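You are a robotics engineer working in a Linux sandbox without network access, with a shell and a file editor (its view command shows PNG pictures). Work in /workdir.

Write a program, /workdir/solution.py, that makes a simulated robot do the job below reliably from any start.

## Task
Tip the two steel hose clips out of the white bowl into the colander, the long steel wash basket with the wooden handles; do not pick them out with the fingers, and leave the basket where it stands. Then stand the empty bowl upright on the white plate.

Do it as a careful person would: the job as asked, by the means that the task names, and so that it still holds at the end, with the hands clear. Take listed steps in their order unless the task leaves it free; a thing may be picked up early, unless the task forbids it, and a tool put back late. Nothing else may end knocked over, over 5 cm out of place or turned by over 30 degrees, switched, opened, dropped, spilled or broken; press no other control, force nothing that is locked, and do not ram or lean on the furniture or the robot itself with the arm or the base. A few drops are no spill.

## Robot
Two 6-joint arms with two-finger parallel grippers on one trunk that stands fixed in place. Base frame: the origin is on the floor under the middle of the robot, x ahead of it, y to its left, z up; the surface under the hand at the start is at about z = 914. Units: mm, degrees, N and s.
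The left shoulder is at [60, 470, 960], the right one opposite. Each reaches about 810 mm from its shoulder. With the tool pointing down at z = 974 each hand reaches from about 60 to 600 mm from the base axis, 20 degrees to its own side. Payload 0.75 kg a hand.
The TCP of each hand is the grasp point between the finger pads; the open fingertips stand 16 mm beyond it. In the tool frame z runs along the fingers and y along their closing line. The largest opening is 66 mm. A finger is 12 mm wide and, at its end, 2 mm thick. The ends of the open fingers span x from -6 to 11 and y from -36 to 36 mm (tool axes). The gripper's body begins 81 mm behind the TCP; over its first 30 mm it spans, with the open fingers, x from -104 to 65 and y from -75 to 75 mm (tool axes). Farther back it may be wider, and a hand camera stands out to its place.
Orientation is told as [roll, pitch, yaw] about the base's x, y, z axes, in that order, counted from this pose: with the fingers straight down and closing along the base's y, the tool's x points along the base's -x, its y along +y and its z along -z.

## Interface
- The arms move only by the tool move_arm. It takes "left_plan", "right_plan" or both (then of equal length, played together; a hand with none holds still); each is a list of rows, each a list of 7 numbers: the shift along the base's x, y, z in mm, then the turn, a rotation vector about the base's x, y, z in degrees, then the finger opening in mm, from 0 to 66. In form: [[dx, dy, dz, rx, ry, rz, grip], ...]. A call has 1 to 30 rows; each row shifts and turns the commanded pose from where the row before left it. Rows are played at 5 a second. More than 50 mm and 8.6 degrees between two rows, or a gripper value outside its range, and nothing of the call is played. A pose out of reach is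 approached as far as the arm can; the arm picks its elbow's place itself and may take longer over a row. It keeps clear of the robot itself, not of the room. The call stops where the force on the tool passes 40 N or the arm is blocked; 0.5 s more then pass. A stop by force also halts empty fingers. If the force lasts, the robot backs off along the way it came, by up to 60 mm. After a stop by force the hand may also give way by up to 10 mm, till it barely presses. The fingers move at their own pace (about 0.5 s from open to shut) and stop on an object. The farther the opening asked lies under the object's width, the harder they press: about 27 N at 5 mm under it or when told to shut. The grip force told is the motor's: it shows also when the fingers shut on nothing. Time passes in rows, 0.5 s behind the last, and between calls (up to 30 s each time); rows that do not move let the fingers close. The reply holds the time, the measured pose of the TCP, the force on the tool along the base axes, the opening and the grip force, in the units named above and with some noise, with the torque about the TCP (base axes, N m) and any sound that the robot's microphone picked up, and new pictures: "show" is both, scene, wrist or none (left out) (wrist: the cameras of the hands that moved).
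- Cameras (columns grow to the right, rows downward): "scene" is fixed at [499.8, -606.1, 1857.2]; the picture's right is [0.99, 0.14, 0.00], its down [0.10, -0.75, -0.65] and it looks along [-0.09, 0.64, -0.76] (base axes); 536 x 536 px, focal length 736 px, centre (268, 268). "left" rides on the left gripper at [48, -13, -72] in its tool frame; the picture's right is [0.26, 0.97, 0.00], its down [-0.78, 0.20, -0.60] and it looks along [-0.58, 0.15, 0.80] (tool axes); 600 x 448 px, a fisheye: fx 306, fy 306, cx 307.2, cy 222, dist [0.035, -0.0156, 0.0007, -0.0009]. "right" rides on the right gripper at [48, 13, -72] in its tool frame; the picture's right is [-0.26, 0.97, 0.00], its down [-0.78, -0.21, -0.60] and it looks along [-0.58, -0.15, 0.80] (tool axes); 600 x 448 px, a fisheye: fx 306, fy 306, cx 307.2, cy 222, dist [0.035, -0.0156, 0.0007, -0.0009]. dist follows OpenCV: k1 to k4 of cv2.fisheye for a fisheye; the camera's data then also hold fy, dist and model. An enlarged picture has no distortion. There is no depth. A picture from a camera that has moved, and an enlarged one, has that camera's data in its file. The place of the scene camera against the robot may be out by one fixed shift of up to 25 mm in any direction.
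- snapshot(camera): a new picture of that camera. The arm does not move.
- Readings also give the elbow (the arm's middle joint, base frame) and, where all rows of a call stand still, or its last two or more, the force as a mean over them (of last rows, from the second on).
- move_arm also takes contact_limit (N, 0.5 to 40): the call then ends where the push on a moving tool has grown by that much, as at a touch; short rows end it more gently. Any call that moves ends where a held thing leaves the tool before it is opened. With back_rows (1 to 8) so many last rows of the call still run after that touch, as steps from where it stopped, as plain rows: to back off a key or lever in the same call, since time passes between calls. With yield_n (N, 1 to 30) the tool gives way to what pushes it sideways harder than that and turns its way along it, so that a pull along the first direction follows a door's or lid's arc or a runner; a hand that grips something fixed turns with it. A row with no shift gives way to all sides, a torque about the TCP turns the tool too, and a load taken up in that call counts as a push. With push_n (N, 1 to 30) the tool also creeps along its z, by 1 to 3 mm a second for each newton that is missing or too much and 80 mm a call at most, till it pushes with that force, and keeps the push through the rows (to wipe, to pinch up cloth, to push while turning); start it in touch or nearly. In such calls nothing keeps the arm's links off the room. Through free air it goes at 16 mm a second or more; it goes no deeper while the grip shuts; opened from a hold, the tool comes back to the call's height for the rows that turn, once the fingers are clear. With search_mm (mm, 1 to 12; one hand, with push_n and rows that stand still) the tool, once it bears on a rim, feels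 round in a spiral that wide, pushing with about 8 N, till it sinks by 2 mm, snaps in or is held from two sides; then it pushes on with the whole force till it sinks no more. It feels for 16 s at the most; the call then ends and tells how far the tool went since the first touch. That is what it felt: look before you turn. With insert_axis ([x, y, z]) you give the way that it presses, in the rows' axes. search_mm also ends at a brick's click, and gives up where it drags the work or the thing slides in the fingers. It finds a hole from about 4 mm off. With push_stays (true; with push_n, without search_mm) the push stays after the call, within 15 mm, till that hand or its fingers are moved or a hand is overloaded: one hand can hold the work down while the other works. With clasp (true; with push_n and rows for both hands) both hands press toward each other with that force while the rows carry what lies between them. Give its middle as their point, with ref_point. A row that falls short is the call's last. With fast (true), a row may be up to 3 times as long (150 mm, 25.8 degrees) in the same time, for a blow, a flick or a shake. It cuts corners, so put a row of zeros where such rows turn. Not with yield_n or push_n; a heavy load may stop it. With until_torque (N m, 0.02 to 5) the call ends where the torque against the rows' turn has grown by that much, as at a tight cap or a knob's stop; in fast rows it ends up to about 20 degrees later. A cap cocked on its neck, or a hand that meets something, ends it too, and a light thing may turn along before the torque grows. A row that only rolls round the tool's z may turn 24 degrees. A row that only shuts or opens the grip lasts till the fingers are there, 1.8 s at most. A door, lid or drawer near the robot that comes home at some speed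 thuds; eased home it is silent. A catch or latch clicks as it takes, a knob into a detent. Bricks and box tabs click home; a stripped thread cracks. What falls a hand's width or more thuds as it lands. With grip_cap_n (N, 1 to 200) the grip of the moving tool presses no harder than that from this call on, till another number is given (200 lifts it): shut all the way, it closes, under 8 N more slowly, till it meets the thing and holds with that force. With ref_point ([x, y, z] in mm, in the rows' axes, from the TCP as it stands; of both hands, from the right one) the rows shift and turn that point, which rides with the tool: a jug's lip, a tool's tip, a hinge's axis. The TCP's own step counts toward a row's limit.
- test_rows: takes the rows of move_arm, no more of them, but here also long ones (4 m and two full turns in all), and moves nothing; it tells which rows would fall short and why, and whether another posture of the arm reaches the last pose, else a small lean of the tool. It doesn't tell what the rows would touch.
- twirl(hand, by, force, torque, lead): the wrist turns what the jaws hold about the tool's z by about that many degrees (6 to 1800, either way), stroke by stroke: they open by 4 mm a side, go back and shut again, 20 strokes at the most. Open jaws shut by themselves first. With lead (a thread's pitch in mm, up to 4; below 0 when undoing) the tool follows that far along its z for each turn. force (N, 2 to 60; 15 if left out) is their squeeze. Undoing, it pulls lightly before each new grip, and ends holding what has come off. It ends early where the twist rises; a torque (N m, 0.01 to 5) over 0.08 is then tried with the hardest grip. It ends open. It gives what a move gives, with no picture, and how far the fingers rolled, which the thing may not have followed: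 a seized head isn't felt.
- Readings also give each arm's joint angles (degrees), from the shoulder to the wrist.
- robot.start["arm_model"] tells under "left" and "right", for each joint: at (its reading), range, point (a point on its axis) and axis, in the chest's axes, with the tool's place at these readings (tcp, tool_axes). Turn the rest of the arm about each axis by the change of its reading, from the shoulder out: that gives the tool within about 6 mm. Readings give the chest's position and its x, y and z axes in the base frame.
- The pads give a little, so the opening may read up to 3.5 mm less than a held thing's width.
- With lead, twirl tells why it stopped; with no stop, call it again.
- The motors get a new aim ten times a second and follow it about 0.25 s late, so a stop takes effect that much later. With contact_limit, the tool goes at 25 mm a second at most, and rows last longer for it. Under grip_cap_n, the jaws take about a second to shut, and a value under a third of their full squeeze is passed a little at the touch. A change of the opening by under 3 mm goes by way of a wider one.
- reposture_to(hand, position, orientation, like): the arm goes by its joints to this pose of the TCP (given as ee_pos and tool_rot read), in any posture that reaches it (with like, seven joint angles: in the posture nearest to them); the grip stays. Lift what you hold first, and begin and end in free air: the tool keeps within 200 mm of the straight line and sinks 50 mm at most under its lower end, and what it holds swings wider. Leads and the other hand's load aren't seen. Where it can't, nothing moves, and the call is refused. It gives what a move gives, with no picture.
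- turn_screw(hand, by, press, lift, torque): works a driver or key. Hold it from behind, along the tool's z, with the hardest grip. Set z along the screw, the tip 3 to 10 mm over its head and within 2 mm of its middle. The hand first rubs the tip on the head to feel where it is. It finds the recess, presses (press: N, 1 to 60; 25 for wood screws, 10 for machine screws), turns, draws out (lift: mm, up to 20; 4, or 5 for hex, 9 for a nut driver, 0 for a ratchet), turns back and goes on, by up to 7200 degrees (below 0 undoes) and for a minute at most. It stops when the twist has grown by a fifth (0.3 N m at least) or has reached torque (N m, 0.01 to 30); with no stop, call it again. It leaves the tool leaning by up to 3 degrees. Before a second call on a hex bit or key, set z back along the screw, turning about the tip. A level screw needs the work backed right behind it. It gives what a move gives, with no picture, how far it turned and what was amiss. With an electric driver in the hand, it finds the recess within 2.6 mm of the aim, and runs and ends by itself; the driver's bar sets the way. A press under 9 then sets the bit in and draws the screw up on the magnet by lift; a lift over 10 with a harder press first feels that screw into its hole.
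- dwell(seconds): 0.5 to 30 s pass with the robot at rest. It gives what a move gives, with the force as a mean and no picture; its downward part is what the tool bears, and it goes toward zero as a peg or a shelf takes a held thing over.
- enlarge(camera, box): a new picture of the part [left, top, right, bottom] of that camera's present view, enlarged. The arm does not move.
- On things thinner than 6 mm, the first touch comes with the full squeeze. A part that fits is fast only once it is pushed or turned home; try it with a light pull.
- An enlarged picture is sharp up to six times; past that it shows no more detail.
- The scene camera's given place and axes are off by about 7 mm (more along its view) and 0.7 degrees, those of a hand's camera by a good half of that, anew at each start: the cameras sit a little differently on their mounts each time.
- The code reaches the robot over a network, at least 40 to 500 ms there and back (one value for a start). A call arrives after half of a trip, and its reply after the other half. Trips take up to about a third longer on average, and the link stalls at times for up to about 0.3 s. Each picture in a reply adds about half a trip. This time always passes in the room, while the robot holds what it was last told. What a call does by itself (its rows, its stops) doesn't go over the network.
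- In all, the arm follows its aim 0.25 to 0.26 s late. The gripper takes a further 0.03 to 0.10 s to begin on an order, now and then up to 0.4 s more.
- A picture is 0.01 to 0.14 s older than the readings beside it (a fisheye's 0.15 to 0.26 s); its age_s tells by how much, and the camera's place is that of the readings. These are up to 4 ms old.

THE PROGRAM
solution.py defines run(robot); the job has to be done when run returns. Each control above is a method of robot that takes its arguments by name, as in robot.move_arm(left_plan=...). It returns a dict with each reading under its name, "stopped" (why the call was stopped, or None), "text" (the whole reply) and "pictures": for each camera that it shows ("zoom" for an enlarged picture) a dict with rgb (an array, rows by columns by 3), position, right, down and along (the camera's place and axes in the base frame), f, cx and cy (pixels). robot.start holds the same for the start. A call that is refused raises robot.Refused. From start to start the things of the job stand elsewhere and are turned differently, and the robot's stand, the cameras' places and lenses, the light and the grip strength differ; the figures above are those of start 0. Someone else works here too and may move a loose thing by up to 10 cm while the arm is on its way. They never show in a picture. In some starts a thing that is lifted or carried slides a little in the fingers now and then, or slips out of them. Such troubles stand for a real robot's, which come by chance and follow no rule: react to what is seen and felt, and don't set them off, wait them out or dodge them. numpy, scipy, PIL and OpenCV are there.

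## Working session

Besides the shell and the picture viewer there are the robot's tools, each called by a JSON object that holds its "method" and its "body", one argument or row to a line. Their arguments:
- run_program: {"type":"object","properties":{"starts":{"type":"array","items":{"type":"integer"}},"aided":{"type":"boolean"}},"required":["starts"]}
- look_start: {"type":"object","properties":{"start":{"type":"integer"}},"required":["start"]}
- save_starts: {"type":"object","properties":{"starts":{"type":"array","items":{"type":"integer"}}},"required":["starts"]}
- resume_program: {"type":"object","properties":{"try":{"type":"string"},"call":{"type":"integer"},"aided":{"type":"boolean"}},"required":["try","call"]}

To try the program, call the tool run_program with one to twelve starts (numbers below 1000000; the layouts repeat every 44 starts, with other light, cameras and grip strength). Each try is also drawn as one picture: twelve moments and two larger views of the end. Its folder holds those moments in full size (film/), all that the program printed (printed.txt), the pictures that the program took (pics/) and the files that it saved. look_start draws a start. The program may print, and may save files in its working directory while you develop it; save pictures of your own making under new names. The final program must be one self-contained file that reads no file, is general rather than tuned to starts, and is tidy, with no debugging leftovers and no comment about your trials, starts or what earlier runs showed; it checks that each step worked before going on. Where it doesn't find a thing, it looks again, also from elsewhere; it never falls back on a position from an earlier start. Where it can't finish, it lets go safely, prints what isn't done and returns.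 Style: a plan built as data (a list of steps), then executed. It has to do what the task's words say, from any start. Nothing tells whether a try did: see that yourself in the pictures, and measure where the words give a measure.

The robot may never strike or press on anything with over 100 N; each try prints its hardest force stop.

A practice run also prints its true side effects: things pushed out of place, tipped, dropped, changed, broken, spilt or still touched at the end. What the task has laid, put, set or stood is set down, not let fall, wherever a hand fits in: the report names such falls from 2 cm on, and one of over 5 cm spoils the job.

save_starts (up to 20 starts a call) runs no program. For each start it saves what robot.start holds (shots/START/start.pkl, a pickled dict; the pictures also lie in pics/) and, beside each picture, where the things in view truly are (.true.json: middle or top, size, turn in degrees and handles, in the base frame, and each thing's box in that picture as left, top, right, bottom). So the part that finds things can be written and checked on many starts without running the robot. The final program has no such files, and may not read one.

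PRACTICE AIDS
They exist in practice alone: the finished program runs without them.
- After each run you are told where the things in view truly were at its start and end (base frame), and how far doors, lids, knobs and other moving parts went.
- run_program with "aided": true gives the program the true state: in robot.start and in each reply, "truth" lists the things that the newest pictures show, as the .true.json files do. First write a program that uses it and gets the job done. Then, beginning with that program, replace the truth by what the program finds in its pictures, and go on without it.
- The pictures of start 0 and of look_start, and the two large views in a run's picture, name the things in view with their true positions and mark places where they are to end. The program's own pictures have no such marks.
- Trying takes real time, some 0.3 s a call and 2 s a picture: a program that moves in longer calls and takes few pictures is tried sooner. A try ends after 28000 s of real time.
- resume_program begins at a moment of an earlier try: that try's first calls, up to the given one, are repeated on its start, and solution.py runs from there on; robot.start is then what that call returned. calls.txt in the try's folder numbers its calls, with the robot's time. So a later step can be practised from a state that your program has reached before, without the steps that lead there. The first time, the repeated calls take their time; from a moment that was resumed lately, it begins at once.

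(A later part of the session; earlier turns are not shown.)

```bash
cd /workdir && cat src/10_geometry.py src/30_planning.py && cat dev/tail.py build.sh
```

```text
"""Tip the hose clips from the bowl into the wash basket, then stand the bowl on the plate.

The things are found by fitting their outlines to edges in the pictures. From their places a list
of steps is planned and then carried out. Every step checks its own result; after a setback the
robot looks afresh and plans again. Lengths are in mm, angles in degrees, poses are 4 x 4 matrices,
and most geometric functions also take whole arrays of poses.
"""
from collections import namedtuple
from dataclasses import dataclass, replace

import cv2
import numpy as np
from scipy.spatial.transform import Rotation

X, Y, Z = np.eye(3)
COUNTER = 914.0


class Setback(Exception):
    """A step did not work out; the job has to be planned again."""


def require(condition, problem):
    if not condition:
        raise Setback(problem)


# ---------------------------------------------------------------------------------------- poses

def pose(position=(0, 0, 0), axes=np.eye(3)):
    position = np.asarray(position, float)
    result = np.zeros(np.broadcast_shapes(position.shape[:-1], axes.shape[:-2]) + (4, 4))
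    result[..., :3, :3], result[..., :3, 3], result[..., 3, 3] = axes, position, 1
    return result


def turn(axis, degrees=1.0):
    vectors = np.multiply.outer(np.radians(degrees), axis)
    axes = Rotation.from_rotvec(vectors.reshape(-1, 3)).as_matrix()
    return pose(axes=axes.reshape(vectors.shape + (3,)))


def place(frame):
    return frame[..., :3, 3]


def carried(frame, points):
    """Points given in a frame, in that frame's parent."""
    return points @ np.swapaxes(frame[..., :3, :3], -1, -2) + place(frame)[..., None, :]


def change(start, end):
    """Shift and rotation vector that lead from one pose to another, as six numbers."""
    rotation = Rotation.from_matrix(end[:3, :3] @ start[:3, :3].T)
    return np.concatenate([place(end) - place(start), rotation.as_rotvec(degrees=True)])


def changed(frame, by):
    return pose(place(frame) + by[:3], turn(by[3:])[:3, :3] @ frame[:3, :3])


def slant(frame):
    """Angle between a frame's z and the vertical."""
    return np.degrees(np.arccos(np.clip(frame[..., 2, 2], -1, 1)))


def righting(frame):
    """The least turn that makes a frame's z vertical."""
    axis = np.cross(frame[:3, 2], Z)
    return turn(axis / (np.linalg.norm(axis) + 1e-12), slant(frame))


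def heading(frame):
    return np.degrees(np.arctan2(frame[1, 0] - frame[0, 1], frame[0, 0] + frame[1, 1]))


def apart(first, second):
    """Level distance between two poses."""
    return np.linalg.norm((place(first) - place(second))[..., :2], axis=-1)


# --------------------------------------------------------------------------------------- things

@dataclass(eq=False)
class Thing:
    """A thing's looks, in a frame that lies in the middle of its rim, `height` above its foot."""
    name: str
    height: float
    points: np.ndarray  # its outline
    tangents: np.ndarray  # the outline's direction at each point
    face: np.ndarray  # rows of points on its glaze or its wood


BOWL_RADIUS, BOWL_HEIGHT = 74.5, 67.0
PLATE_RADIUS, PLATE_HEIGHT, PLATE_FLOOR = 99.0, 19.0, 6.0
BASKET_OUTSIDE, BASKET_INSIDE = np.array([219.0, 89.0]), np.array([180.0, 83.0])
BASKET_HEIGHT, HANDLE_RISE, HANDLE_WIDTH = 86.0, 13.0, 25.0


def ring(radius, z=0.0, count=120):
    angles = np.linspace(0, 2 * np.pi, count, endpoint=False)
    return np.stack([radius * np.cos(angles), radius * np.sin(angles), np.full(count, z)], -1)


def dish(name, radius, height, face):
    return Thing(name, height, ring(radius), np.cross(Z, ring(1)), np.stack(face))


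def basket_outline():
    length, width = BASKET_OUTSIDE
    points, tangents = [], []
    for side in (-1, 1):
        for y in (width, BASKET_INSIDE[1]):
            for x in np.linspace(-2 * y, 2 * y, 20):
                points.append([x, side * y, 0])
                tangents.append(X)
        for x, z in ((length, 8), (length - HANDLE_WIDTH, 8), (BASKET_INSIDE[0], 0)):
            for y in np.linspace(-75, 75, 12):
                points.append([side * x, y, z])
                tangents.append(Y)
    middle = length - HANDLE_WIDTH / 2
    handles = [np.linspace((x, -70, 11), (x, 70, 11), 40) for x in (-middle, middle)]
    return Thing("basket", BASKET_HEIGHT, np.array(points), np.array(tangents), np.array(handles))


BOWL = dish("bowl", BOWL_RADIUS, BOWL_HEIGHT, face=(ring(69, -7), ring(66, -16)))
PLATE = dish("plate", PLATE_RADIUS, PLATE_HEIGHT, face=(ring(91, -2), ring(80, -6)))
BASKET = basket_outline()
FAR_RIM = replace(BOWL, points=BOWL.points[24:97], tangents=BOWL.tangents[24:97])


# ------------------------------------------------------------------------------------- the arms

SIDE = {"left": 1, "right": -1}
UPPER_ARM, FOREARM, HAND_LENGTH = 305.8, 300.0, 199.7
FINGERS_DOWN = pose(axes=np.diag([-1.0, 1.0, -1.0]))

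# stretch: from shoulder to wrist; roll, bend and spin: the three joints of the wrist.
Posture = namedtuple("Posture", "stretch roll bend spin elbow wrist")


def shoulder(hand):
    return np.array([60.0, 470.0 * SIDE[hand], 960.0])


def posture(hand, tool):
    """How the arm stands with its tool at a pose, elbow up; mirrored for the right arm."""
    def dot(a, b):
        return (a * b).sum(-1)

    x, y, z = (tool[..., :3, column] for column in range(3))
    wrist = place(tool) - HAND_LENGTH * z
    stretch = np.linalg.norm(wrist - shoulder(hand), axis=-1, keepdims=True)
    outward = (wrist - shoulder(hand)) / stretch
    sideways = np.cross(Z, outward)
    sideways /= np.linalg.norm(sideways, axis=-1, keepdims=True)
    cosine = np.clip((UPPER_ARM**2 + stretch**2 - FOREARM**2) / (2 * UPPER_ARM * stretch), -1, 1)
    elbow = shoulder(hand) + UPPER_ARM * (
        cosine * outward + np.sqrt(1 - cosine**2) * np.cross(outward, sideways))
    forearm = (wrist - elbow) / np.linalg.norm(wrist - elbow, axis=-1, keepdims=True)
    hinge = np.cross(forearm, z)
    roll = SIDE[hand] * np.arctan2(dot(z, sideways), dot(hinge, sideways))
    bend = np.arccos(np.clip(dot(z, forearm), -1, 1))
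    spin = SIDE[hand] * np.arctan2(dot(hinge, x), dot(hinge, y))
    return Posture(stretch[..., 0], *np.degrees([roll, bend, spin]), elbow, wrist)


def finger_balls(opening):
    """The fingers as balls (x, y, z, radius) in the tool frame."""
    finger = [(2, 3, 14, 8), (2, 5, 4, 10), (8, 7, -7, 9), (-4, 6, -8, 10), (9, 11, -19, 11),
              (-7, 8, -20, 11), (14, 8, -34, 11), (-14, 13, -31, 13), (15, 15, -44, 13),
              (-16, 19, -49, 18), (15, 27, -46, 12), (7, 24, -59, 13)]
    return np.array([(x, side * (opening / 2 + y), z, radius)
                     for x, y, z, radius in finger for side in (-1, 1)], float)


# The rest of the hand as balls: finger rail, motor, wrist and the camera housing on its bracket.
HAND_BALLS = np.array([(0, y, -80, 25) for y in (-56, -28, 0, 28, 56)]
                      + [(0, 0, z, 32) for z in (-115, -145, -175, -205)]
                      + [(-55, 0, -125, 18), (-93, -8, -118, 26), (-93, 8, -118, 26)], float)


def balls_at(frame, balls):
    return np.column_stack([carried(frame, balls[:, :3]), balls[:, 3]])


def arm_balls(hand, tool, opening):
    """The whole arm as balls in the base frame."""
    stance = posture(hand, tool)
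    links = np.vstack([np.linspace(shoulder(hand), stance.elbow, 9),
                       np.linspace(stance.elbow, stance.wrist, 9)])
    return np.vstack([balls_at(tool, finger_balls(opening)), balls_at(tool, HAND_BALLS),
                      np.column_stack([links, np.full(len(links), 34.0)])])


# ------------------------------------------------------------------------------------- planning

# The bowl is pinched deep on its wall. The fingers also lean along the rim: that puts the hand's
# camera above the bowl and lets a roll of the wrist tip it. Leans are listed best first.
WALL_ANGLE, WALL_BULGE = 31.0, 4.0
GRIP_DEPTH, LEANS = 29.0, (25, 15, 0, 35, 45)
WIDE, AJAR, SHUT = 66.0, 46.0, 0.0
HOVER, NEAR = 150.0, 75.0  # how far the hand is drawn back from its grip when it looks

SAG = 38.0  # how far the loaded hand may hang under its aim
LOW_CARRY = COUNTER + BOWL_HEIGHT + SAG + 44  # heights of the bowl's rim
HIGH_CARRY = COUNTER + BASKET_HEIGHT + BOWL_HEIGHT + SAG + 28
POUR_DIP = 26.0  # how far the bowl comes down as it is tipped
FULL_TILT = 105.0
STRETCH_LIMIT = 568.0  # on a straighter arm, joint friction reads as a large force
HEADINGS = np.arange(0.0, 360.0, 5.0)

Step = namedtuple("Step", "action arguments")
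Pour = namedtuple("Pour", "level axis")  # the bowl's upright pose and, in its frame, the tilt axis


def grip(hand, lean):
    """Pose of the tool in the bowl's frame, holding the rim on its +x side."""
    angle = np.radians(WALL_ANGLE)
    down_wall = np.array([-np.sin(angle), 0, -np.cos(angle)])
    outward = np.array([np.cos(angle), 0, -np.sin(angle)])
    closing = SIDE[hand] * outward
    axes = np.column_stack([np.cross(closing, down_wall), closing, down_wall])
    return pose(BOWL_RADIUS * X + GRIP_DEPTH * down_wall + WALL_BULGE * outward, axes) @ turn(Y, lean)


def tightness(room, ease, give):
    """Cost of having so little room: slight with `ease` of it, steep once there is none, and
    infinite when more than `give` is lacking."""
    cost = np.exp(-np.maximum(room, 0) / ease) + 30 * (np.minimum(room, 0) / give)**2
    return np.where(room > -give, cost, np.inf)


def strain(hand, tool, slack=0.0):
    """How awkward a tool pose is for the arm; infinite beyond its limits (widened by `slack`)."""
    stretch, roll, bend, spin, _, wrist = posture(hand, tool)
    most_bend = np.interp(spin, (-130, -115), (92, 110))  # the camera housing meets the forearm
    span = np.linalg.norm((wrist - shoulder(hand))[..., :2], axis=-1)
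    limits = ((STRETCH_LIMIT - stretch, 20, 10), (span - 215, 30, 30), (155 - abs(roll), 8, 5),
              (bend - 20, 8, 6), (most_bend - bend, 6, 5), (spin + 160, 8, 5), (60 - spin, 8, 40))
    return (sum(tightness(room, ease, give * (1 + slack)) for room, ease, give in limits)
            + 0.2 * (roll / 90)**2 + 0.2 * ((spin + 110) / 70)**2)


def within_reach(hand, tool):
    """The pose, drawn level toward the shoulder as far as it takes to keep the elbow bent."""
    arm = posture(hand, tool).wrist - shoulder(hand)
    level = arm * [1, 1, 0]
    allowed = np.sqrt(np.maximum(STRETCH_LIMIT**2 - arm[..., 2:]**2, 0))
    excess = np.maximum(1 - allowed / np.linalg.norm(level, axis=-1, keepdims=True), 0)
    return pose(-excess * level) @ tool


def drawn_back(hand, tool, distance):
    """The pose from which the fingers come down over the bowl's wall."""
    return within_reach(hand, pose(distance * (0.6 * Z - 0.45 * tool[..., :3, 2])) @ tool)


def at_height(hand, tool, held, height):
    """The pose that carries the bowl's rim at the given height."""
    rise = np.multiply.outer(height - place(tool @ held)[..., 2], Z)
    return within_reach(hand, pose(rise) @ tool)


def box_distance(points, half):
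    beyond = abs(points[..., :2]) - half
    return np.linalg.norm(np.maximum(beyond, 0), axis=-1) + np.minimum(beyond.max(-1), 0)


def basket_gap(basket, frame, balls):
    """Least distance between the basket's walls and balls that ride on a frame."""
    points = carried(np.linalg.inv(basket) @ frame, balls[:, :3])
    beside = np.maximum(box_distance(points, BASKET_OUTSIDE), -box_distance(points, BASKET_INSIDE))
    above = points[..., 2] - np.interp(abs(points[..., 0]), (150, 190), (0, HANDLE_RISE))
    return (np.hypot(np.maximum(beside, 0), np.maximum(above, 0)) - balls[:, 3]).min(-1)


def hand_gap(basket, tool, opening):
    """Least distance from the hand to the basket, and from its body to plate height."""
    lowest = (carried(tool, HAND_BALLS[:, :3])[..., 2] - HAND_BALLS[:, 3]).min(-1)
    return np.minimum(basket_gap(basket, tool, np.vstack([finger_balls(opening), HAND_BALLS])),
                      lowest - COUNTER - PLATE_HEIGHT)


BOWL_BALLS = np.vstack([np.column_stack([ring(radius, z, 16), np.full(16, size)])
                        for radius, z, size in ((59, -4, 16), (45, -22, 22), (20, -45, 23))])


def carry_gap(basket, tool, held):
    """Least distance from the basket to the hand or the bowl, with the arm hanging its lowest."""
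    sagged = pose(-SAG * Z) @ tool
    return np.minimum(hand_gap(basket, sagged, SHUT), basket_gap(basket, sagged @ held, BOWL_BALLS))


def best_stance(hand, held, bowl, basket):
    """Cost and tool pose of the best way to hold a standing bowl, which may be turned at will."""
    tools = bowl @ turn(Z, HEADINGS) @ np.linalg.inv(held)
    costs = 0
    for tool in (tools, drawn_back(hand, tools, 50), drawn_back(hand, tools, HOVER)):
        costs = costs + strain(hand, tool) + tightness(hand_gap(basket, tool, AJAR) - 12, 10, 10)
    return costs.min(), tools[np.argmin(costs)]


def tipped(pour, tilt):
    """The bowl's pose at a tilt of a pour."""
    return pose(-POUR_DIP * min(tilt / 60, 1) * Z) @ pour.level @ turn(pour.axis, tilt)


def best_pour(hand, held, basket):
    """Cost and form of the best way to tip the bowl over the basket."""
    spots = np.array([(along, across, 0) for along in (-100, -80, -55, -30, 0, 40)
                      for across in (-14, 0, 14)], float)
    centres = carried(basket, spots) * [1, 1, 0] + HIGH_CARRY * Z
    levels = pose(centres)[:, None] @ turn(Z, HEADINGS)
    options = []
    for lip in (180, 195, 205, 215, 225, 235):  # degrees round the rim from the fingers
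        outlet = turn(Z, SIDE[hand] * lip)[:3, 0]
        pours = Pour(levels, np.cross(Z, outlet))
        landing = place(np.linalg.inv(basket) @ levels @ pose(40 * outlet))
        costs = (((lip - 180) / 60)**2 + (spots[:, None, 1] / 20)**2
                 + 2 * tightness(-box_distance(landing, BASKET_INSIDE) - 48, 10, 10))
        for tilt in np.linspace(0, FULL_TILT, 6):
            tools = tipped(pours, tilt) @ np.linalg.inv(held)
            gap = hand_gap(basket, pose(-SAG * Z) @ tools, SHUT)
            costs = costs + strain(hand, tools) / 3 + tightness(gap, 10, 10)
        best = np.unravel_index(np.argmin(costs), costs.shape)
        options.append((costs[best], Pour(levels[best], pours.axis)))
    return min(options, key=lambda option: option[0])


def swing(hand, start, end):
    """Poses that take the wrist straight from start to end, turning the way that the joints
    allow."""
    wrist = pose(-HAND_LENGTH * Z)
    start, end = start @ wrist, end @ wrist
    short = heading(end @ np.linalg.inv(start))
    for yaw in (short, short - np.copysign(360, short)):
        rest = change(start, pose(place(end), (turn(Z, -yaw) @ end)[:3, :3]))
        path = np.array([changed(changed(start, part * rest), np.r_[0, 0, 0, part * yaw * Z])
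                         for part in np.linspace(0, 1, 41)[1:]]) @ np.linalg.inv(wrist)
        possible = np.isfinite(strain(hand, path, slack=1))
        if possible[min(np.argmax(possible), 4):].all():
            return path
    raise Setback("the wrist cannot turn from here to there")


def carry_height(hand, tool, held, basket):
    """How high the bowl's rim is carried: low, except where the basket is in the way."""
    gap = carry_gap(basket, at_height(hand, tool, held, LOW_CARRY), held)
    outside = box_distance(place(np.linalg.inv(basket) @ tool @ held), BASKET_OUTSIDE) > 0
    return np.interp(gap * outside, (15, 65), (HIGH_CARRY, LOW_CARRY))


def carry_path(hand, start, end, held, basket):
    """Poses that take the upright bowl to above `end`."""
    path = swing(hand, start, at_height(hand, end, held, carry_height(hand, end, held, basket)))
    return at_height(hand, path, held, carry_height(hand, path, held, basket))


def standing(position, floor=0.0):
    """Pose of the bowl standing upright at a place."""
    return pose([position[0], position[1], COUNTER + floor + BOWL_HEIGHT])


def vantage(frame):
    """The hand, and its pose, that gets the easiest close look at a place."""
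    options = []
    for hand in SIDE:
        grips = standing(place(frame)) @ turn(Z, HEADINGS) @ grip(hand, LEANS[0])
        tools = drawn_back(hand, grips, HOVER)
        costs = strain(hand, tools) + apart(tools, grips) / 20
        options.append((costs.min(), hand, tools[np.argmin(costs)]))
    return min(options, key=lambda option: option[0])[1:]


def free_spots(plate, basket):
    """Places for the bowl between the plate and the basket, where there is sure to be counter."""
    ends = carried(basket, np.outer((-75, -35, 0, 40), X))
    spots = [standing(place(plate) + part * (end - place(plate)))
             for end in ends for part in np.linspace(0.3, 0.75, 16)]
    return [spot for spot in spots if apart(spot, plate) > PLATE_RADIUS + BOWL_RADIUS + 10
            and box_distance(place(np.linalg.inv(basket) @ spot), BASKET_OUTSIDE) > BOWL_RADIUS + 25]


def make_plan(bowl, plate, basket, emptied):
    """The steps that finish the job. One hand does it all if it can; otherwise the bowl is also
    stood on the counter, before or after the pour, for the other hand or for another grip."""
    goal = standing(place(plate), PLATE_FLOOR)
    stations = [bowl, goal] + free_spots(plate, basket)
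    holds = [(hand, lean) for hand in SIDE for lean in LEANS]
    carrying, pouring = [], []  # per hold: cost of a leg from each station to each station
    for hand, lean in holds:
        held = np.linalg.inv(grip(hand, lean))
        costs, tools = map(np.array, zip(*(best_stance(hand, held, s, basket) for s in stations)))
        legs = 20 + 2 * LEANS.index(lean) + costs[:, None] + costs
        rises = np.array([at_height(hand, tools, held, height)
                          for height in np.linspace(LOW_CARRY, HIGH_CARRY, 4)])
        blocked = np.where((carry_gap(basket, rises, held) > 0).all(0), 0, np.inf)
        carrying.append(legs)
        pouring.append(legs if emptied else
                       legs + blocked[:, None] + blocked + best_pour(hand, held, basket)[0])
    carrying, pouring = np.array(carrying), np.array(pouring)
    before, after = carrying.min(0)[0].copy(), carrying.min(0)[:, 1].copy()
    before[:2], after[:2] = (0, np.inf), (np.inf, 0)
    totals = before[:, None] + pouring.min(0) + after
    require(np.isfinite(totals.min()), "the arms find no way between bowl, basket and plate")
    first, second = np.unravel_index(np.argmin(totals), totals.shape)
    plan = []
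    for start, end, pours in ((0, first, False), (first, second, not emptied), (second, 1, False)):
        if start != end or pours:
            hand, lean = holds[np.argmin((pouring if pours else carrying)[:, start, end])]
            plan += [Step("grasp", (hand, lean)), Step("lift", (hand,))]
            plan += [Step("pour", (hand,))] * pours
            plan += [Step("stand_on_plate", (hand,)) if end == 1 else
                     Step("stand_on_counter", (hand, stations[end]))]
            plan += [Step("release", (hand,)), Step("park", (hand,))]
    return plan




# ---- development logging
_run = run
def run(robot):
    import time, pickle
    np.set_printoptions(precision=0, suppress=True, linewidth=250)
    log = open('log.txt', 'w'); G = globals(); S = {'T': {}, 'n': 0, 'clock': 0}
    def L(*a): print(*a, file=log, flush=True)
    G['print'] = (lambda P: (lambda *a, **k: (P(*a, **k), k or P('PRINT', *a, file=log, flush=True))))(print)
    def note(r):
        for t in r.get('truth', []) or []: S['T'][t['name']] = t
        S['clock'] = r.get('clock', S['clock'])
    note(robot.start)
    class Proxy:
        start, Refused = robot.start, robot.Refused
        def __getattr__(self, name):
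            def call(**kw):
                r = getattr(robot, name)(**kw); note(r); S['n'] += 1
                if name == 'move_arm':
                    h = 'left' if 'left_plan' in kw else 'right'; S['r'] = r
                    if r['stopped'] or r.get('heard'): L('   !', S['n'], r['stopped'], r.get('heard'))
                return r
            return call
    N = {BOWL: 'cereal bowl', PLATE: 'side plate', BASKET: 'colander'}
    def wrap(owner, name, after=None, before=None):
        f = owner[name] if isinstance(owner, dict) else getattr(owner, name)
        def g(*a, **k):
            if before: before(*a, **k)
            r = f(*a, **k)
            if after: after(r, *a, **k)
            return r
        owner.__setitem__(name, g) if isinstance(owner, dict) else setattr(owner, name, g)
    def played(r, arm, path, *a, **k):
        q = posture(arm.hand, arm.tool); t = S['T'].get('cereal bowl')
        L('  mv', S['n'], arm.hand[0], place(arm.tool), 'e', change(path[-1], arm.tool)[:3], 'q', np.array(q[:4]), 'F %.0f' % np.linalg.norm(S['r'][arm.hand + '_ft_force']), 'op', arm.opening, *(['B', np.array(t['centre']), t['tilt']] if t else []))
    wrap(Arm, 'play', played)
    def fitted(r, view, thing, *a): S['fit'] = r
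    wrap(G, 'fit', fitted)
    def followed(r, view, thing, guess):
        s = S['fit']; g = grounded(view, thing, s.pose); t = S['T'].get(N[thing])
        L('  see', S['n'], thing.name, 'wrist' if view.on_hand else 'scene', 'OK' if r else 'no', place(g), 'z %.0f sl %.0f sup %.2f sh %.2f' % (s.pose[2, 3] - COUNTER - thing.height, slant(s.pose), s.support, s.share), looks_right(view, thing, s.pose), *(['err', place(g)[:2] - t['centre'][:2]] if t else []), *(['yaw %.1f' % heading(g)] if thing is BASKET else []))
    wrap(G, 'follow_up', followed)
    def heldp(r, view, guess):
        L('  held', S['n'], *([None] if r is None else (place(np.linalg.inv(r)), change(guess, r)[3:], 'tilt %.0f' % slant(view.tool @ r))))
    wrap(G, 'held_pose', heldp)
    wrap(G, 'clutter', lambda r, *a: L('  clutter', S['n'], round(100*r)))
    wrap(G, 'make_plan', lambda r, *a: L('PLAN', [(s.action, *[x if not isinstance(x, np.ndarray) else place(x) for x in s.arguments]) for s in r]))
    for n in 'survey calibrate grasp lift pour stand_on_plate stand_on_counter put_aside release'.split():
        wrap(Job, n, before=lambda *a, n=n: L(n.upper(), S['clock']))
    t0 = time.time()
    _run(Proxy())
    L('END', S['clock'], 'real %.0f' % (time.time() - t0))
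#!/bin/bash
# usage: build.sh [dev|final]
cd /workdir; python - <<'P'
import glob
open('dev/sol.py','w').write("\n\n\n".join(open(f).read().strip("\n") for f in sorted(glob.glob('src/[0-9]*.py')))+"\n")
P
[ "$1" = dev ] && cat dev/sol.py dev/tail.py > solution.py
[ "$1" = final ] && cp dev/sol.py solution.py
true
```

```bash
cd /workdir && cat src/20_vision.py; ls runs | tail -30
```

```text
# --------------------------------------------------------------------------------------- vision

# support: how well the picture's edges run with the outline (-1 to 1); share: how much of it shows.
Sighting = namedtuple("Sighting", "pose support share")
LEAST_SHARE = 0.3


class View:
    """A picture with its camera, the balls (the robot, the bowl) that hide part of it and, for a
    hand's camera, the pose of that hand's tool."""

    def __init__(self, picture, blockers, tool=None, correction=0.0):
        self.picture, self.blockers, self.tool = picture, blockers, tool
        self.on_hand = tool is not None
        self.eye = np.asarray(picture["position"], float) + correction
        self.axes = np.array([picture["right"], picture["down"], picture["along"]], float)
        self.rgb = cv2.GaussianBlur(np.asarray(picture["rgb"], np.float32), (0, 0), 0.8)

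    def pixels(self, points):
        local = (points - self.eye) @ self.axes.T
        if self.picture.get("model") == "fisheye":
            off_axis = np.maximum(np.hypot(local[..., 0], local[..., 1]), 1e-6)
            angle = np.minimum(np.arctan2(off_axis, local[..., 2]), 1.5)
            scale = angle * np.polyval([*self.picture["dist"][::-1], 1], angle**2) / off_axis
        else:
            scale = 1 / np.maximum(local[..., 2], 1.0)
        centre = np.array([self.picture["cx"], self.picture["cy"]]) - 0.5
        return centre + self.picture["f"] * scale[..., None] * local[..., :2]

    def colours(self, pixels):
        grid = pixels.reshape(len(pixels), -1, 2).astype(np.float32)
        found = cv2.remap(self.rgb, grid, None, cv2.INTER_LINEAR, borderMode=cv2.BORDER_REPLICATE)
        return found.reshape(pixels.shape[:-1] + (3,))

    def covers(self, points):
        pixels = self.pixels(points)
        return ((pixels > 3) & (pixels < np.array(self.rgb.shape[1::-1]) - 4)).all(-1)

    def shows(self, points, margin=0.0):
        rays = points - self.eye
        lengths = np.linalg.norm(rays, axis=-1, keepdims=True)
        balls = self.blockers[:, :3] - self.eye
        along = (rays / lengths) @ balls.T
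        hit = (balls**2).sum(-1) - along**2 < (self.blockers[:, 3] + margin)**2
        return self.covers(points) & ~(hit & (along > 0) & (along < lengths)).any(-1)


def gradients(view, pixels, normals, span):
    """Squared change of colour across and along an outline, per point and pixel of offset."""
    offsets = np.arange(-span - 1, span + 2)[:, None, None] * normals[:, None, None]
    beside = np.arange(-3, 4)[:, None] * (normals[:, ::-1] * [1, -1])[:, None, None]
    strips = view.colours(pixels[:, None, None] + offsets + beside)
    across = (np.gradient(strips, axis=1).mean(2)**2).mean(-1)
    along = (np.gradient(strips, axis=2)**2).mean((2, 3))
    return across[:, 1:-1], along[:, 1:-1]


def edges_across(view, pixels, normals, span):
    """Strength (0 to 1) of edges that run with an outline, per point and pixel of offset."""
    across, along = gradients(view, pixels, normals, span + 1)
    contrast = np.sqrt(np.maximum(across - 5 * along, 0))[:, 1:-1]
    crest = (across[:, 1:-1] >= across[:, :-2]) & (across[:, 1:-1] > across[:, 2:])
    return (crest * (contrast > 1.5) * contrast / (contrast + 10)).astype(np.float32)


def outline_in(view, thing, frame):
    """Pixels of a thing's outline and the directions square to it."""
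    pixels = view.pixels(carried(frame, thing.points))
    runs = view.pixels(carried(frame, thing.points + thing.tangents)) - pixels
    return pixels, runs[:, ::-1] * [1, -1] / (np.linalg.norm(runs, axis=1, keepdims=True) + 1e-9)


def fit(view, thing, frame, doubts):
    """Lay a thing's outline on the picture's edges, starting from a pose that may be out by about
    each of the changes in `doubts`. Random sets of edges propose poses; the best one wins."""
    random = np.random.default_rng(0)
    for narrowing, trials in ((1, 4000), (0.5, 1500), (0.25, 1000), (0.15, 1000)):
        shown = view.shows(carried(frame, thing.points))
        if shown.sum() < 15:
            return Sighting(frame, 0.0, shown.mean())
        pixels, normals = (part[shown] for part in outline_in(view, thing, frame))
        steps = doubts * narrowing
        nudged = [view.pixels(carried(changed(frame, step / 20), thing.points[shown]))
                  for step in steps]
        slopes = 20 * ((np.array(nudged) - pixels) * normals).sum(-1).T
        span = int(np.clip(1.5 * np.median(np.linalg.norm(slopes, axis=1)), 3, 80))
        edges = edges_across(view, pixels, normals, span)
        odds = edges.ravel().astype(float)**3 + 1e-12
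        picks = random.choice(edges.size, (trials, len(steps)), p=odds / odds.sum())
        rows, offsets = slopes[picks // edges.shape[1]], picks % edges.shape[1] - span
        square = rows.swapaxes(1, 2) @ rows + 0.3 * np.eye(len(steps))
        moves = np.linalg.solve(square, rows.swapaxes(1, 2) @ offsets[..., None])[..., 0]
        moves[0] = 0
        gaps = np.subtract.outer(np.arange(-2 * span - 8, 2 * span + 9) / 2,
                                 np.arange(-span, span + 1))
        closeness = np.exp(-(gaps / (1.4 + span / 25))**2, dtype=np.float32)
        reward = (edges[:, None] * closeness).max(-1)
        reward[:, [0, -1]] = 0
        landed = np.clip(np.rint(2 * moves @ slopes.T) + 2 * span + 8, 0, len(gaps) - 1)
        scores = reward[np.arange(len(pixels)), landed.astype(int)].mean(1)
        frame = changed(frame, moves[np.argmax(scores - 0.002 * (moves**2).sum(1))] @ steps)
    shown = view.shows(carried(frame, thing.points))
    span = int(np.ceil(1.5 * view.picture["f"] / np.linalg.norm(place(frame) - view.eye)))
    across, along = gradients(view, *outline_in(view, thing, frame), span)
    agreement = ((across - 8 * along) / (across + 8 * along + 2)).max(1)
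    return Sighting(frame, agreement[shown].sum() / max(shown.sum(), 1), shown.mean())


def likely_poses(view, thing, centre, extent, count=3, cell=3.0):
    """Level poses, at the height of `centre` and within `extent` of it, at which the edges of the
    picture, as seen from above, run most like a thing's outline."""
    border = int(np.linalg.norm(thing.points, axis=1).max() * 1.15 / cell) + 4
    xs, ys = (cell * np.arange(-half, half + 1) for half in np.asarray(extent) // cell + border)
    plane = centre + np.stack([*np.meshgrid(xs, ys), np.zeros((len(ys), len(xs)))], -1)
    fine = cv2.resize(view.pixels(plane), None, fx=2, fy=2)
    dy, dx = np.gradient(cv2.pyrDown(view.colours(fine)), axis=(0, 1))
    weight = view.covers(plane) / ((dx**2 + dy**2).mean(-1) + 16)
    field = np.stack([(dx**2 - dy**2).mean(-1), (2 * dx * dy).mean(-1)], -1) * weight[..., None]
    field = cv2.GaussianBlur(field.astype(np.float32), (0, 0), 0.7)
    sight = (centre - view.eye) / (centre - view.eye)[2]
    best, best_yaw = -np.inf, 0
    for yaw in np.arange(-90, 90, 2.5) if thing is BASKET else [0]:
        points = carried(turn(Z, yaw), thing.points)
        tx, ty, _ = carried(turn(Z, yaw), thing.tangents).T
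        for size in (0.97, 1, 1.03) if thing is BASKET else np.linspace(0.91, 1.09, 7):
            cells = np.rint((points - points[:, 2:] * sight) * size / cell).astype(int) + border
            stencil = np.zeros((2 * border + 1, 2 * border + 1, 2), np.float32)
            stencil[cells[:, 1], cells[:, 0]] = np.stack([ty**2 - tx**2, -2 * tx * ty], -1)
            match = cv2.matchTemplate(field, stencil, cv2.TM_CCORR)
            best, best_yaw = np.maximum(best, match), np.where(match > best, yaw, best_yaw)
    for _ in range(count):
        row, column = np.unravel_index(np.argmax(best), best.shape)
        yield pose(plane[row + border, column + border]) @ turn(Z, best_yaw[row, column])
        best[max(row - 8, 0):row + 9, max(column - 8, 0):column + 9] = -np.inf


def looks_right(view, thing, frame):
    """Whether a dish's face is bright, colourless and smooth, or the basket's handles are brown."""
    points = carried(frame, thing.face)
    shown = view.shows(points) & view.shows(np.roll(points, 2, 1))
    if not shown.any():
        return False
    colours = view.colours(view.pixels(points))
    grey = colours.mean(-1) + 5
    warmth = np.median(((colours[..., 0] - colours[..., 2]) / grey)[shown])
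    grain = np.median((abs(grey - np.roll(grey, 2, 1)) / grey)[shown])
    if thing is BASKET:
        return warmth > 0.3 and grain < 0.13
    return abs(warmth) < 0.45 and grain < 0.06


def believable(view, thing, sighting):
    return (sighting.share > LEAST_SHARE and sighting.support > (0.25 if thing is BASKET else 0.65)
            and looks_right(view, thing, sighting.pose))


def grounded(view, thing, frame):
    """Where a thing stands, given the pose that fits its picture. A hand is turned a little from
    its readings, which shows as a slant of the thing; the scene camera is a poor judge of range."""
    if view.on_hand:
        return pose(place(view.tool)) @ righting(frame) @ pose(-place(view.tool)) @ frame
    sight = place(frame) - view.eye
    return pose(sight * (COUNTER + thing.height - frame[2, 3]) / sight[2]) @ frame


def follow_up(view, thing, guess):
    """A standing thing's sighting close to a guessed pose, or None. A slant is fitted only where
    a hand's camera sees most of the outline."""
    slants = view.on_hand and view.shows(carried(guess, thing.points)).mean() > 0.6
    doubts = np.diag([6, 6, 0, 5 * slants, 5 * slants, 1.5 * (thing is BASKET)])
    doubts[2, :3] = (0.05 if view.on_hand else 0.03) * (view.eye - place(guess))
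    sighting = fit(view, thing, guess, doubts[doubts.any(1)])
    stands = grounded(view, thing, sighting.pose)
    height = (stands if view.on_hand else sighting.pose)[2, 3] - COUNTER - thing.height
    if view.on_hand:
        fitting = abs(height) < 25 and apart(stands, guess) < 70 and slant(sighting.pose) < 18
    else:
        fitting = abs(height) < 60 and apart(stands, guess) < 20
    return sighting if fitting and believable(view, thing, sighting) else None


def held_pose(view, guess):
    """The bowl's pose in the frame of the hand that holds it, or None. Being round, the bowl turns
    about its middle when it slides in the fingers; they are kept on its +x side."""
    held, support = None, 0.4
    for slide in [np.zeros(3), *ring(14, count=6), *ring(28, count=10)]:
        sighting = fit(view, FAR_RIM, view.tool @ guess @ turn(slide), np.diag([1.5] * 3 + [7] * 3))
        if sighting.share > LEAST_SHARE and sighting.support > support:
            held = pose(place(guess), view.tool[:3, :3].T @ sighting.pose[:3, :3])
            support = sighting.support + 0.1
    if held is None:
        return None
    x, y, _ = place(np.linalg.inv(held))
    return held @ turn(Z, np.degrees(np.arctan2(y, x)))


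def clutter(view, bowl):
    """The share of the bowl's bottom on which a hand's camera sees fine detail; glaze has none."""
    bottom = carried(bowl, np.vstack([ring(r, -59, 6 * r) for r in range(1, 20)]))
    pixels = view.pixels(bottom[view.shows(bottom, margin=1.5)])
    columns, rows = np.rint(pixels).astype(int).T
    millimetre = view.picture["f"] / np.linalg.norm(view.eye - bottom[0])
    fine, coarse = (cv2.GaussianBlur(view.rgb.mean(-1), (0, 0), size * millimetre)[rows, columns]
                    for size in (0.5, 1.8))
    return (abs(fine - coarse) > 0.035 * coarse + 1).sum() / max(len(pixels), 100)
002_start2
003_start0
003_start3
004_start4
004_start5
004_start6
004_start7
004_start8
004_start9
007_start1
007_start10
007_start14
007_start4
007_start46
007_start51
007_start52
007_start6
007_start8
007_start9
007_start93
007_start97
008_start0
008_start1
009_start1
009_start10
009_start11
009_start14
009_start4
009_start97
```

```bash
cd /workdir && cat runs/009_start11/log.txt | cut -c1-200; ls runs/009_start11 runs/009_start11/pics | head -120 | tr '\n' ' '
```

```text
SURVEY 0.0
  see 2 bowl scene OK [541.  18. 981.] z 6 sl 0 sup 0.97 sh 1.00 True err [21. 18.]
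  see 3 plate scene OK [411. 260. 933.] z 12 sl 0 sup 0.95 sh 0.89 True err [21. 19.]
  see 3 basket scene OK [ 511. -265. 1000.] z 12 sl 0 sup 0.52 sh 1.00 True err [21. 23.] yaw 3.9
CALIBRATE 0.0
  mv 4 l [ 456.   71. 1090.] e [-1.  1. -6.] q [ 530.  -10.   58. -108.] F 19 op 66.0 B [520.   0. 948.] 0
  see 5 bowl wrist OK [529.   2. 984.] z -3 sl 4 sup 0.94 sh 0.92 True err [9. 2.]
  clutter 5 27
  see 7 bowl scene no [541.  18. 981.] z 9 sl 0 sup 0.47 sh 0.51 True err [21. 18.]
  see 8 bowl scene no [463. -63. 981.] z -22 sl 0 sup -0.06 sh 0.74 False err [-57. -63.]
  see 9 bowl scene no [548. -16. 981.] z -36 sl 0 sup 0.01 sh 0.77 False err [ 28. -16.]
  mv 10 l [ 302.  468. 1152.] e [ 2. -2. -6.] q [464.  -0. 109.  -0.] F 9 op 66.0 B [520.   0. 948.] 0
  see 12 bowl scene OK [541.  18. 981.] z 6 sl 0 sup 0.97 sh 1.00 True err [21. 18.]
PLAN [('grasp', 'right', 25), ('lift', 'right'), ('pour', 'right'), ('stand_on_counter', 'right', array([458.,  25., 981.])), ('release', 'right'), ('park', 'right'), ('grasp', 'left', 25), ('lift', '
GRASP 13.6
  mv 13 r [ 435.  -37. 1092.] e [-2. -2. -8.] q [ 538.    3.   58. -128.] F 23 op 66.0 B [520.   0. 948.] 0
  see 14 bowl wrist OK [509.  12. 991.] z 16 sl 6 sup 0.91 sh 0.88 True err [-11.  12.]
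  clutter 14 28
  see 16 bowl scene OK [531.   0. 981.] z 4 sl 0 sup 0.96 sh 1.00 True err [11.  0.]
  see 17 basket scene OK [ 482. -276. 1000.] z 9 sl 0 sup 0.43 sh 0.77 True err [-8. 12.] yaw 3.2
  mv 18 r [ 435.  -16. 1034.] e [ 1.  0. -1.] q [ 520.   -0.   47. -124.] F 8 op 66.0 B [520.   0. 948.] 0
  see 19 bowl wrist OK [511.  13. 991.] z 17 sl 6 sup 0.94 sh 0.77 True err [-9. 13.]
  clutter 19 37
  mv 20 r [446.   2. 964.] e [-2.  0. -1.] q [ 509.   -3.   36. -121.] F 10 op 45.9 B [520.   0. 948.] 0
  mv 22 r [446.   2. 963.] e [-3.  0. -1.] q [ 509.   -3.   36. -121.] F 6 op 10.9 B [519.  -2. 950.] 3
  held 23 [ 68.   0. -11.] [-13.   1.  -6.] tilt 14
  clutter 23 43
LIFT 31.2
  mv 24 r [ 431.   -8. 1034.] e [ -4.   1. -19.] q [ 566.  -10.   70. -123.] F 27 op 10.9 B [ 496.  -13. 1001.] 16
  held 25 [ 66.   0. -16.] [ 4. -2.  2.] tilt 7
  clutter 25 43
POUR 33.9
  mv 26 r [ 420. -229. 1102.] e [ -1.   5. -15.] q [ 456.    4.   61. -146.] F 18 op 10.9 B [ 475. -269. 1071.] 11
  held 27 [ 66.  -0. -18.] [ 2. -0.  1.] tilt 4
  clutter 27 47
  see 28 basket scene OK [ 482. -276. 1000.] z 9 sl 0 sup 0.44 sh 0.80 True err [-8. 12.] yaw 3.3
  mv 29 r [ 424. -238. 1140.] e [-0. -0. -1.] q [ 443.  -53.   67. -126.] F 4 op 10.6 B [ 462. -243. 1082.] 59
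  held 30 [ 66.  -0. -18.] [-1.  2.  0.] tilt 50
  clutter 30 12
   ! 31 None thud
  mv 31 r [ 446. -276. 1161.] e [-2.  2. -3.] q [ 411.  -99.   90. -124.] F 4 op 10.6 B [ 458. -235. 1115.] 112
  held 32 [ 66.   0. -17.] [-0. -0. -0.] tilt 104
  clutter 32 15
  mv 33 r [ 452. -285. 1162.] e [-1.  2. -2.] q [ 401. -107.   94. -125.] F 5 op 10.6 B [ 461. -238. 1122.] 121
  held 34 [ 67.   0. -15.] [-2.  1. -1.] tilt 113
  clutter 34 13
  mv 35 r [ 423. -229. 1107.] e [  1.   2. -10.] q [ 469.    6.   65. -150.] F 14 op 10.6 B [ 475. -271. 1078.] 11
PRINT Setback: something is still in the bowl
PUT_ASIDE 58.7
  mv 36 r [ 423. -228. 1108.] e [  1.   2. -10.] q [ 469.    7.   65. -151.] F 8 op 10.6 B [ 475. -271. 1078.] 11
STAND_ON_COUNTER 59.9
  mv 37 r [ 403.  -97. 1078.] e [-1. -2. -6.] q [ 506.  -13.   64. -110.] F 6 op 10.6 B [ 469.  -94. 1050.] 11
  held 38 [ 66.  -0. -18.] [ 2. -1.  1.] tilt 3
  clutter 38 2
  mv 39 r [401. -96. 984.] e [-4. -1. -4.] q [ 450.  -18.   44. -103.] F 6 op 10.6 B [468. -92. 959.] 10
   ! 40 stopped in row 5 (right hand): the force on the tool changed by as much as was asked; the commanded pose now lies on the row's line, as far along as the tool got None
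  mv 40 r [402. -96. 976.] e [-3. -1. 38.] q [ 447.  -18.   43. -102.] F 8 op 10.6 B [470. -92. 953.] 9
RELEASE 68.5
  mv 41 r [402. -98. 976.] e [ 0. -1. -0.] q [ 447.  -18.   43. -103.] F 3 op 46.5 B [464. -90. 948.] 0
  mv 42 r [ 395. -110. 1038.] e [  1.   3. -12.] q [ 469.  -15.   55. -106.] F 10 op 46.5 B [464. -90. 948.] 0
  mv 43 r [ 391. -125. 1114.] e [  3.   4. -10.] q [ 502.  -15.   68. -108.] F 12 op 66.0 B [464. -90. 948.] 0
  see 44 bowl wrist OK [455. -83. 988.] z 15 sl 6 sup 0.89 sh 0.82 True err [-9.  7.]
  clutter 44 0
  mv 45 r [ 305. -467. 1160.] e [4. 3. 2.] q [474.  -1. 111.  -0.] F 12 op 66.0 B [464. -90. 948.] 0
SURVEY 77.7
  see 47 bowl scene OK [457. -84. 981.] z 8 sl 0 sup 0.97 sh 1.00 True err [-7.  6.]
  see 48 plate scene OK [382. 249. 933.] z 15 sl 0 sup 0.97 sh 0.90 True err [-8.  8.]
  see 48 basket scene OK [ 482. -277. 1000.] z 10 sl 0 sup 0.59 sh 1.00 True err [-8. 11.] yaw 3.6
PLAN [('grasp', 'right', 25), ('lift', 'right'), ('pour', 'right'), ('stand_on_counter', 'right', array([437.,  45., 981.])), ('release', 'right'), ('park', 'right'), ('grasp', 'left', 25), ('lift', '
GRASP 77.7
  mv 49 r [ 370. -138. 1101.] e [-2. -1.  4.] q [ 445.  -11.   51. -107.] F 14 op 66.0 B [464. -90. 948.] 0
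  see 50 bowl wrist OK [453. -81. 988.] z 16 sl 7 sup 0.86 sh 0.82 True err [-11.   9.]
  clutter 50 0
  see 52 bowl scene OK [457. -84. 981.] z 8 sl 0 sup 0.97 sh 1.00 True err [-7.  6.]
  see 53 basket scene OK [ 480. -278. 1000.] z 7 sl 0 sup 0.46 sh 0.85 True err [-10.  10.] yaw 3.5
  mv 54 r [ 382. -113. 1043.] e [ 1.  3. 12.] q [ 427.  -12.   39. -106.] F 9 op 66.0 B [448. -38. 948.] 0
  see 55 bowl wrist OK [ 440.  -34. 1000.] z 19 sl 0 sup 0.79 sh 0.53 True err [  1. -25.]
  clutter 55 0
PRINT Setback: the bowl has moved
  mv 56 r [ 381. -112. 1042.] e [ 0.  3. 11.] q [ 426.  -12.   39. -107.] F 5 op 45.9 B [439.  -9. 948.] 0
  mv 57 r [ 373. -124. 1077.] e [ 1.  5. -9.] q [ 443.  -10.   48. -108.] F 9 op 45.9 B [439.  -9. 948.] 0
  mv 58 r [ 303. -468. 1163.] e [2. 2. 5.] q [474.  -1. 111.   1.] F 14 op 66.0 B [439.  -9. 948.] 0
SURVEY 100.4
  see 60 bowl scene OK [429.  -5. 981.] z 7 sl 0 sup 0.97 sh 1.00 True err [-10.   4.]
  see 61 plate scene OK [381. 247. 933.] z 13 sl 0 sup 0.97 sh 0.91 True err [-9.  6.]
  see 61 basket scene OK [ 481. -277. 1000.] z 10 sl 0 sup 0.57 sh 1.00 True err [-9. 11.] yaw 3.3
PLAN [('grasp', 'right', 25), ('lift', 'right'), ('pour', 'right'), ('stand_on_counter', 'right', array([435.,  43., 981.])), ('release', 'right'), ('park', 'right'), ('grasp', 'left', 25), ('lift', '
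GRASP 100.4
  mv 62 r [ 338.  -41. 1100.] e [1. 0. 4.] q [ 489.   11.   53. -142.] F 18 op 66.0 B [439.  -9. 948.] 0
  see 63 bowl wrist OK [427.   4. 992.] z 18 sl 5 sup 0.89 sh 0.86 True err [-12.  13.]
  clutter 63 0
  see 65 bowl scene OK [429.  -5. 981.] z 8 sl 0 sup 0.96 sh 1.00 True err [-10.   4.]
  see 66 basket scene OK [ 482. -275. 1000.] z 14 sl 0 sup 0.51 sh 0.68 True err [-8. 13.] yaw 2.3
  mv 67 r [ 351.  -20. 1046.] e [-1.  4. 10.] q [ 473.    7.   42. -135.] F 8 op 66.0 B [439.  -9. 948.] 0
  see 68 bowl wrist OK [429.   3. 992.] z 18 sl 6 sup 0.89 sh 0.78 True err [-10.  12.]
  clutter 68 0
  mv 69 r [367. -10. 964.] e [ 1. -2. -1.] q [ 457.    6.   30. -135.] F 8 op 45.9 B [439.  -9. 948.] 0
  mv 71 r [368. -10. 962.] e [ 1. -2. -2.] q [ 457.    6.   30. -134.] F 8 op 10.2 B [440. -13. 950.] 4
  held 72 None
  clutter 72 9
LIFT 121.1
  mv 73 r [ 367.  -11. 1000.] e [  1.  -3. -36.] q [ 483.    5.   42. -133.] F 14 op 10.2 B [439. -15. 983.] 3
  held 74 [ 67.   0. -14.] [-11.   5.  -4.] tilt 9
  clutter 74 3
POUR 123.5
  mv 75 r [ 397. -232. 1104.] e [  6.   2. -15.] q [ 462.    7.   69. -151.] F 18 op 10.2 B [ 449. -274. 1076.] 12
  held 76 [ 66.   0. -17.] [ 3. -3.  1.] tilt 6
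  clutter 76 8
  see 77 basket scene OK [ 483. -277. 1000.] z 16 sl 0 sup 0.45 sh 0.81 True err [-7. 11.] yaw 3.7
  mv 78 r [ 398. -242. 1138.] e [ 4. -3. -4.] q [ 436.  -50.   71. -129.] F 5 op 9.6 B [ 437. -246. 1082.] 60
  held 79 [ 66.   0. -17.] [-0.  4.  1.] tilt 52
  clutter 79 5
  mv 80 r [ 423. -284. 1157.] e [ 3. -0. -7.] q [ 399.  -99.   97. -124.] F 3 op 9.2 B [ 439. -242. 1114.] 115
  held 81 None
  clutter 81 11
  mv 82 r [ 429. -293. 1157.] e [ 4. -0. -6.] q [ 388. -107.  101. -125.] F 3 op 9.2 B [ 441. -244. 1121.] 125
  held 83 None
  clutter 83 6
  mv 84 r [ 396. -235. 1104.] e [  5.  -0. -11.] q [ 457.   11.   68. -153.] F 13 op 9.2 B [ 454. -272. 1079.] 10
STAND_ON_COUNTER 149.4
  mv 85 r [ 377.   11. 1031.] e [  2.  -5. -14.] q [ 545.   -7.   64. -114.] F 25 op 9.2 B [ 442.   28. 1008.] 11
  held 86 [ 67.   0. -16.] [-2.  5.  0.] tilt 4
  clutter 86 2
  mv 87 r [380.   7. 982.] e [ 2. -3. -8.] q [ 535.   -6.   61. -109.] F 6 op 9.2 B [444.  28. 958.] 9
   ! 88 stopped in row 4 (right hand): the force on the tool changed by as much as was asked; the commanded pose now lies on the row's line, as far along as the tool got None
  mv 88 r [380.   6. 973.] e [ 2. -4. 33.] q [ 531.   -6.   59. -109.] F 17 op 8.9 B [444.  28. 952.] 7
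RELEASE 158.1
  mv 89 r [380.   6. 974.] e [-0.  0.  0.] q [ 531.   -6.   59. -109.] F 5 op 45.9 B [439.  27. 948.] 0
  mv 90 r [ 375.   -1. 1036.] e [  0.   5. -13.] q [ 554.   -5.   72. -109.] F 11 op 45.9 B [439.  27. 948.] 0
  mv 91 r [ 360.  -25. 1115.] e [  2.   8. -10.] q [ 573.   -5.   85. -111.] F 12 op 66.0 B [439.  27. 948.] 0
  see 92 bowl wrist OK [428.  39. 990.] z 14 sl 4 sup 0.88 sh 0.84 True err [-11.  12.]
  clutter 92 0
  mv 93 r [ 305. -467. 1166.] e [5. 4. 8.] q [479.  -1. 113.   0.] F 11 op 66.0 B [439.  27. 948.] 0
GRASP 167.8
  mv 94 l [ 365.  118. 1099.] e [-2.  1. -6.] q [469. -25.  60. -82.] F 15 op 66.0 B [439.  27. 948.] 0
  see 95 bowl wrist OK [448.  31. 984.] z -9 sl 6 sup 0.92 sh 0.86 True err [9. 4.]
  clutter 95 0
  see 97 bowl scene OK [432.  35. 981.] z 12 sl 0 sup 0.89 sh 0.65 True err [-7.  8.]
  see 98 basket scene OK [ 499. -278. 1000.] z 1 sl 0 sup 0.57 sh 1.00 True err [ 9. 10.] yaw 3.8
  mv 99 l [ 391.   88. 1028.] e [-0.  1.  0.] q [459. -28.  49. -76.] F 7 op 66.0 B [439.  27. 948.] 0
  see 100 bowl wrist OK [442.  25. 984.] z -5 sl 6 sup 0.87 sh 0.82 True err [ 3. -2.]
  clutter 100 0
  mv 101 l [390.  60. 959.] e [-1. -1.  2.] q [444. -35.  38. -69.] F 8 op 46.2 B [442.  25. 959.] 25
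  mv 103 l [389.  60. 954.] e [-1. -1. -2.] q [443. -35.  38. -69.] F 4 op 3.0 B [453.  13. 957.] 18
  held 104 [68.  0. -8.] [15.  3.  6.] tilt 16
  clutter 104 25
LIFT 180.7
  mv 105 l [ 386.   66. 1045.] e [ -1.   1. -10.] q [533. -21.  76. -93.] F 17 op 3.3 B [ 435.   13. 1025.] 1
  held 106 [ 68.  -0. -10.] [-2. -1. -1.] tilt 3
  clutter 106 24
STAND_ON_PLATE 183.7
   ! 107 stopped in row 11 (left hand): the held thing left the tool; the commanded pose is now the measured one None
  mv 107 l [ 402.  200. 1043.] e [ -4. -44. -10.] q [471. -26.  75. -73.] F 15 op 0.0 B [400. 107. 958.] 20
PRINT Setback: the bowl slipped out of the fingers
  mv 108 l [ 402.  198. 1043.] e [ 1. -3.  0.] q [472. -26.  75. -74.] F 9 op 46.5 B [400. 107. 958.] 20
  mv 109 l [ 406.  204. 1082.] e [ 3. -6. -7.] q [496. -26.  82. -76.] F 12 op 46.5 B [400. 107. 958.] 20
  mv 110 l [ 306.  465. 1155.] e [ 5. -5. -3.] q [468.  -1. 109.  -0.] F 9 op 66.0 B [400. 107. 958.] 20
SURVEY 193.4
  see 112 bowl scene no [408. 100. 981.] z -58 sl 0 sup 0.44 sh 1.00 True err [ 8. -7.]
  see 113 bowl scene no [373. 270. 981.] z 2 sl 0 sup 0.13 sh 0.92 True err [-27. 163.]
  see 114 bowl scene no [388. 256. 981.] z 192 sl 0 sup 0.86 sh 0.72 True err [-12. 149.]
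  see 115 plate scene OK [400. 243. 933.] z 7 sl 0 sup 0.87 sh 0.92 True err [10.  2.]
  see 115 basket scene OK [ 499. -278. 1000.] z 7 sl 0 sup 0.56 sh 1.00 True err [ 9. 10.] yaw 3.7
  see 116 bowl wrist OK [372. 304. 983.] z 2 sl 0 sup 0.76 sh 0.53 True err [-28. 197.]
PLAN [('grasp', 'left', 25), ('lift', 'left'), ('stand_on_plate', 'left'), ('release', 'left'), ('park', 'left')]
GRASP 193.4
  mv 117 l [ 342.  393. 1104.] e [ 1. -5.  6.] q [424. -38.  99. -21.] F 6 op 66.0 B [400. 107. 958.] 20
  see 118 bowl wrist OK [370. 284. 995.] z 4 sl 8 sup 0.85 sh 0.94 True err [-30. 177.]
  clutter 118 0
  see 120 bowl scene no [388. 256. 981.] z 190 sl 0 sup 0.85 sh 0.75 True err [-12. 149.]
  see 121 bowl scene no [388. 256. 981.] z 187 sl 0 sup 0.86 sh 0.62 True err [-12. 149.]
  see 122 bowl scene no [387. 256. 981.] z 190 sl 0 sup 0.96 sh 0.68 True err [-13. 149.]
  see 123 basket scene OK [ 500. -279. 1000.] z 5 sl 0 sup 0.56 sh 1.00 True err [10.  9.] yaw 3.7
  mv 124 l [ 339.  352. 1042.] e [ 2. -4.  3.] q [378. -39.  85. -20.] F 7 op 66.0 B [400. 107. 958.] 20
  see 125 bowl wrist OK [366. 273. 980.] z -9 sl 8 sup 0.89 sh 0.87 True err [-34. 166.]
  clutter 125 0
PRINT Setback: the bowl has moved
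PRINT Not done
END 208.7 real 610
runs/009_start11: calls.txt film film.png log.txt pics printed.txt solution.py  runs/009_start11/pics: 000_left.json 000_left.png 000_right.json 000_right.png 000_scene.json 000_scene.png 001_scene.json 001_scene.png 002_zoom.json 002_zoom.png 003_zoom.json 003_zoom.png 006_left.json 006_left.png 007_scene.json 007_scene.png 008_zoom.json 008_zoom.png 009_zoom.json 009_zoom.png 010_zoom.json 010_zoom.png 013_scene.json 013_scene.png 014_zoom.json 014_zoom.png 017_right.json 017_right.png 018_scene.json 018_scene.png 019_zoom.json 019_zoom.png 020_scene.json 020_scene.png 022_right.json 022_right.png 025_right.json 025_right.png 027_right.json 027_right.png 029_right.json 029_right.png 032_right.json 032_right.png 033_scene.json 033_scene.png 035_right.json 035_right.png 038_right.json 038_right.png 040_right.json 040_right.png 045_right.json 045_right.png 053_right.json 053_right.png 056_scene.json 056_scene.png 057_zoom.json 057_zoom.png 058_zoom.json 058_zoom.png 061_right.json 061_right.png 062_scene.json 062_scene.png 063_zoom.json 063_zoom.png 064_scene.json 064_scene.png 066_right.json 066_right.png 071_scene.json 071_scene.png 072_zoom.json 072_zoom.png 073_zoom.json 073_zoom.png 076_right.json 076_right.png 077_scene.json 077_scene.png 078_zoom.json 078_zoom.png 079_scene.json 079_scene.png 081_right.json 081_right.png 083_right.json 083_right.png 086_right.json 086_right.png 088_right.json 088_right.png 091_right.json 091_right.png 092_scene.json 092_scene.png 094_right.json 094_right.png 097_right.json 097_right.png 099_right.json 099_right.png 103_right.json 103_right.png 110_right.json 110_right.png 114_left.json 114_left.png 
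```

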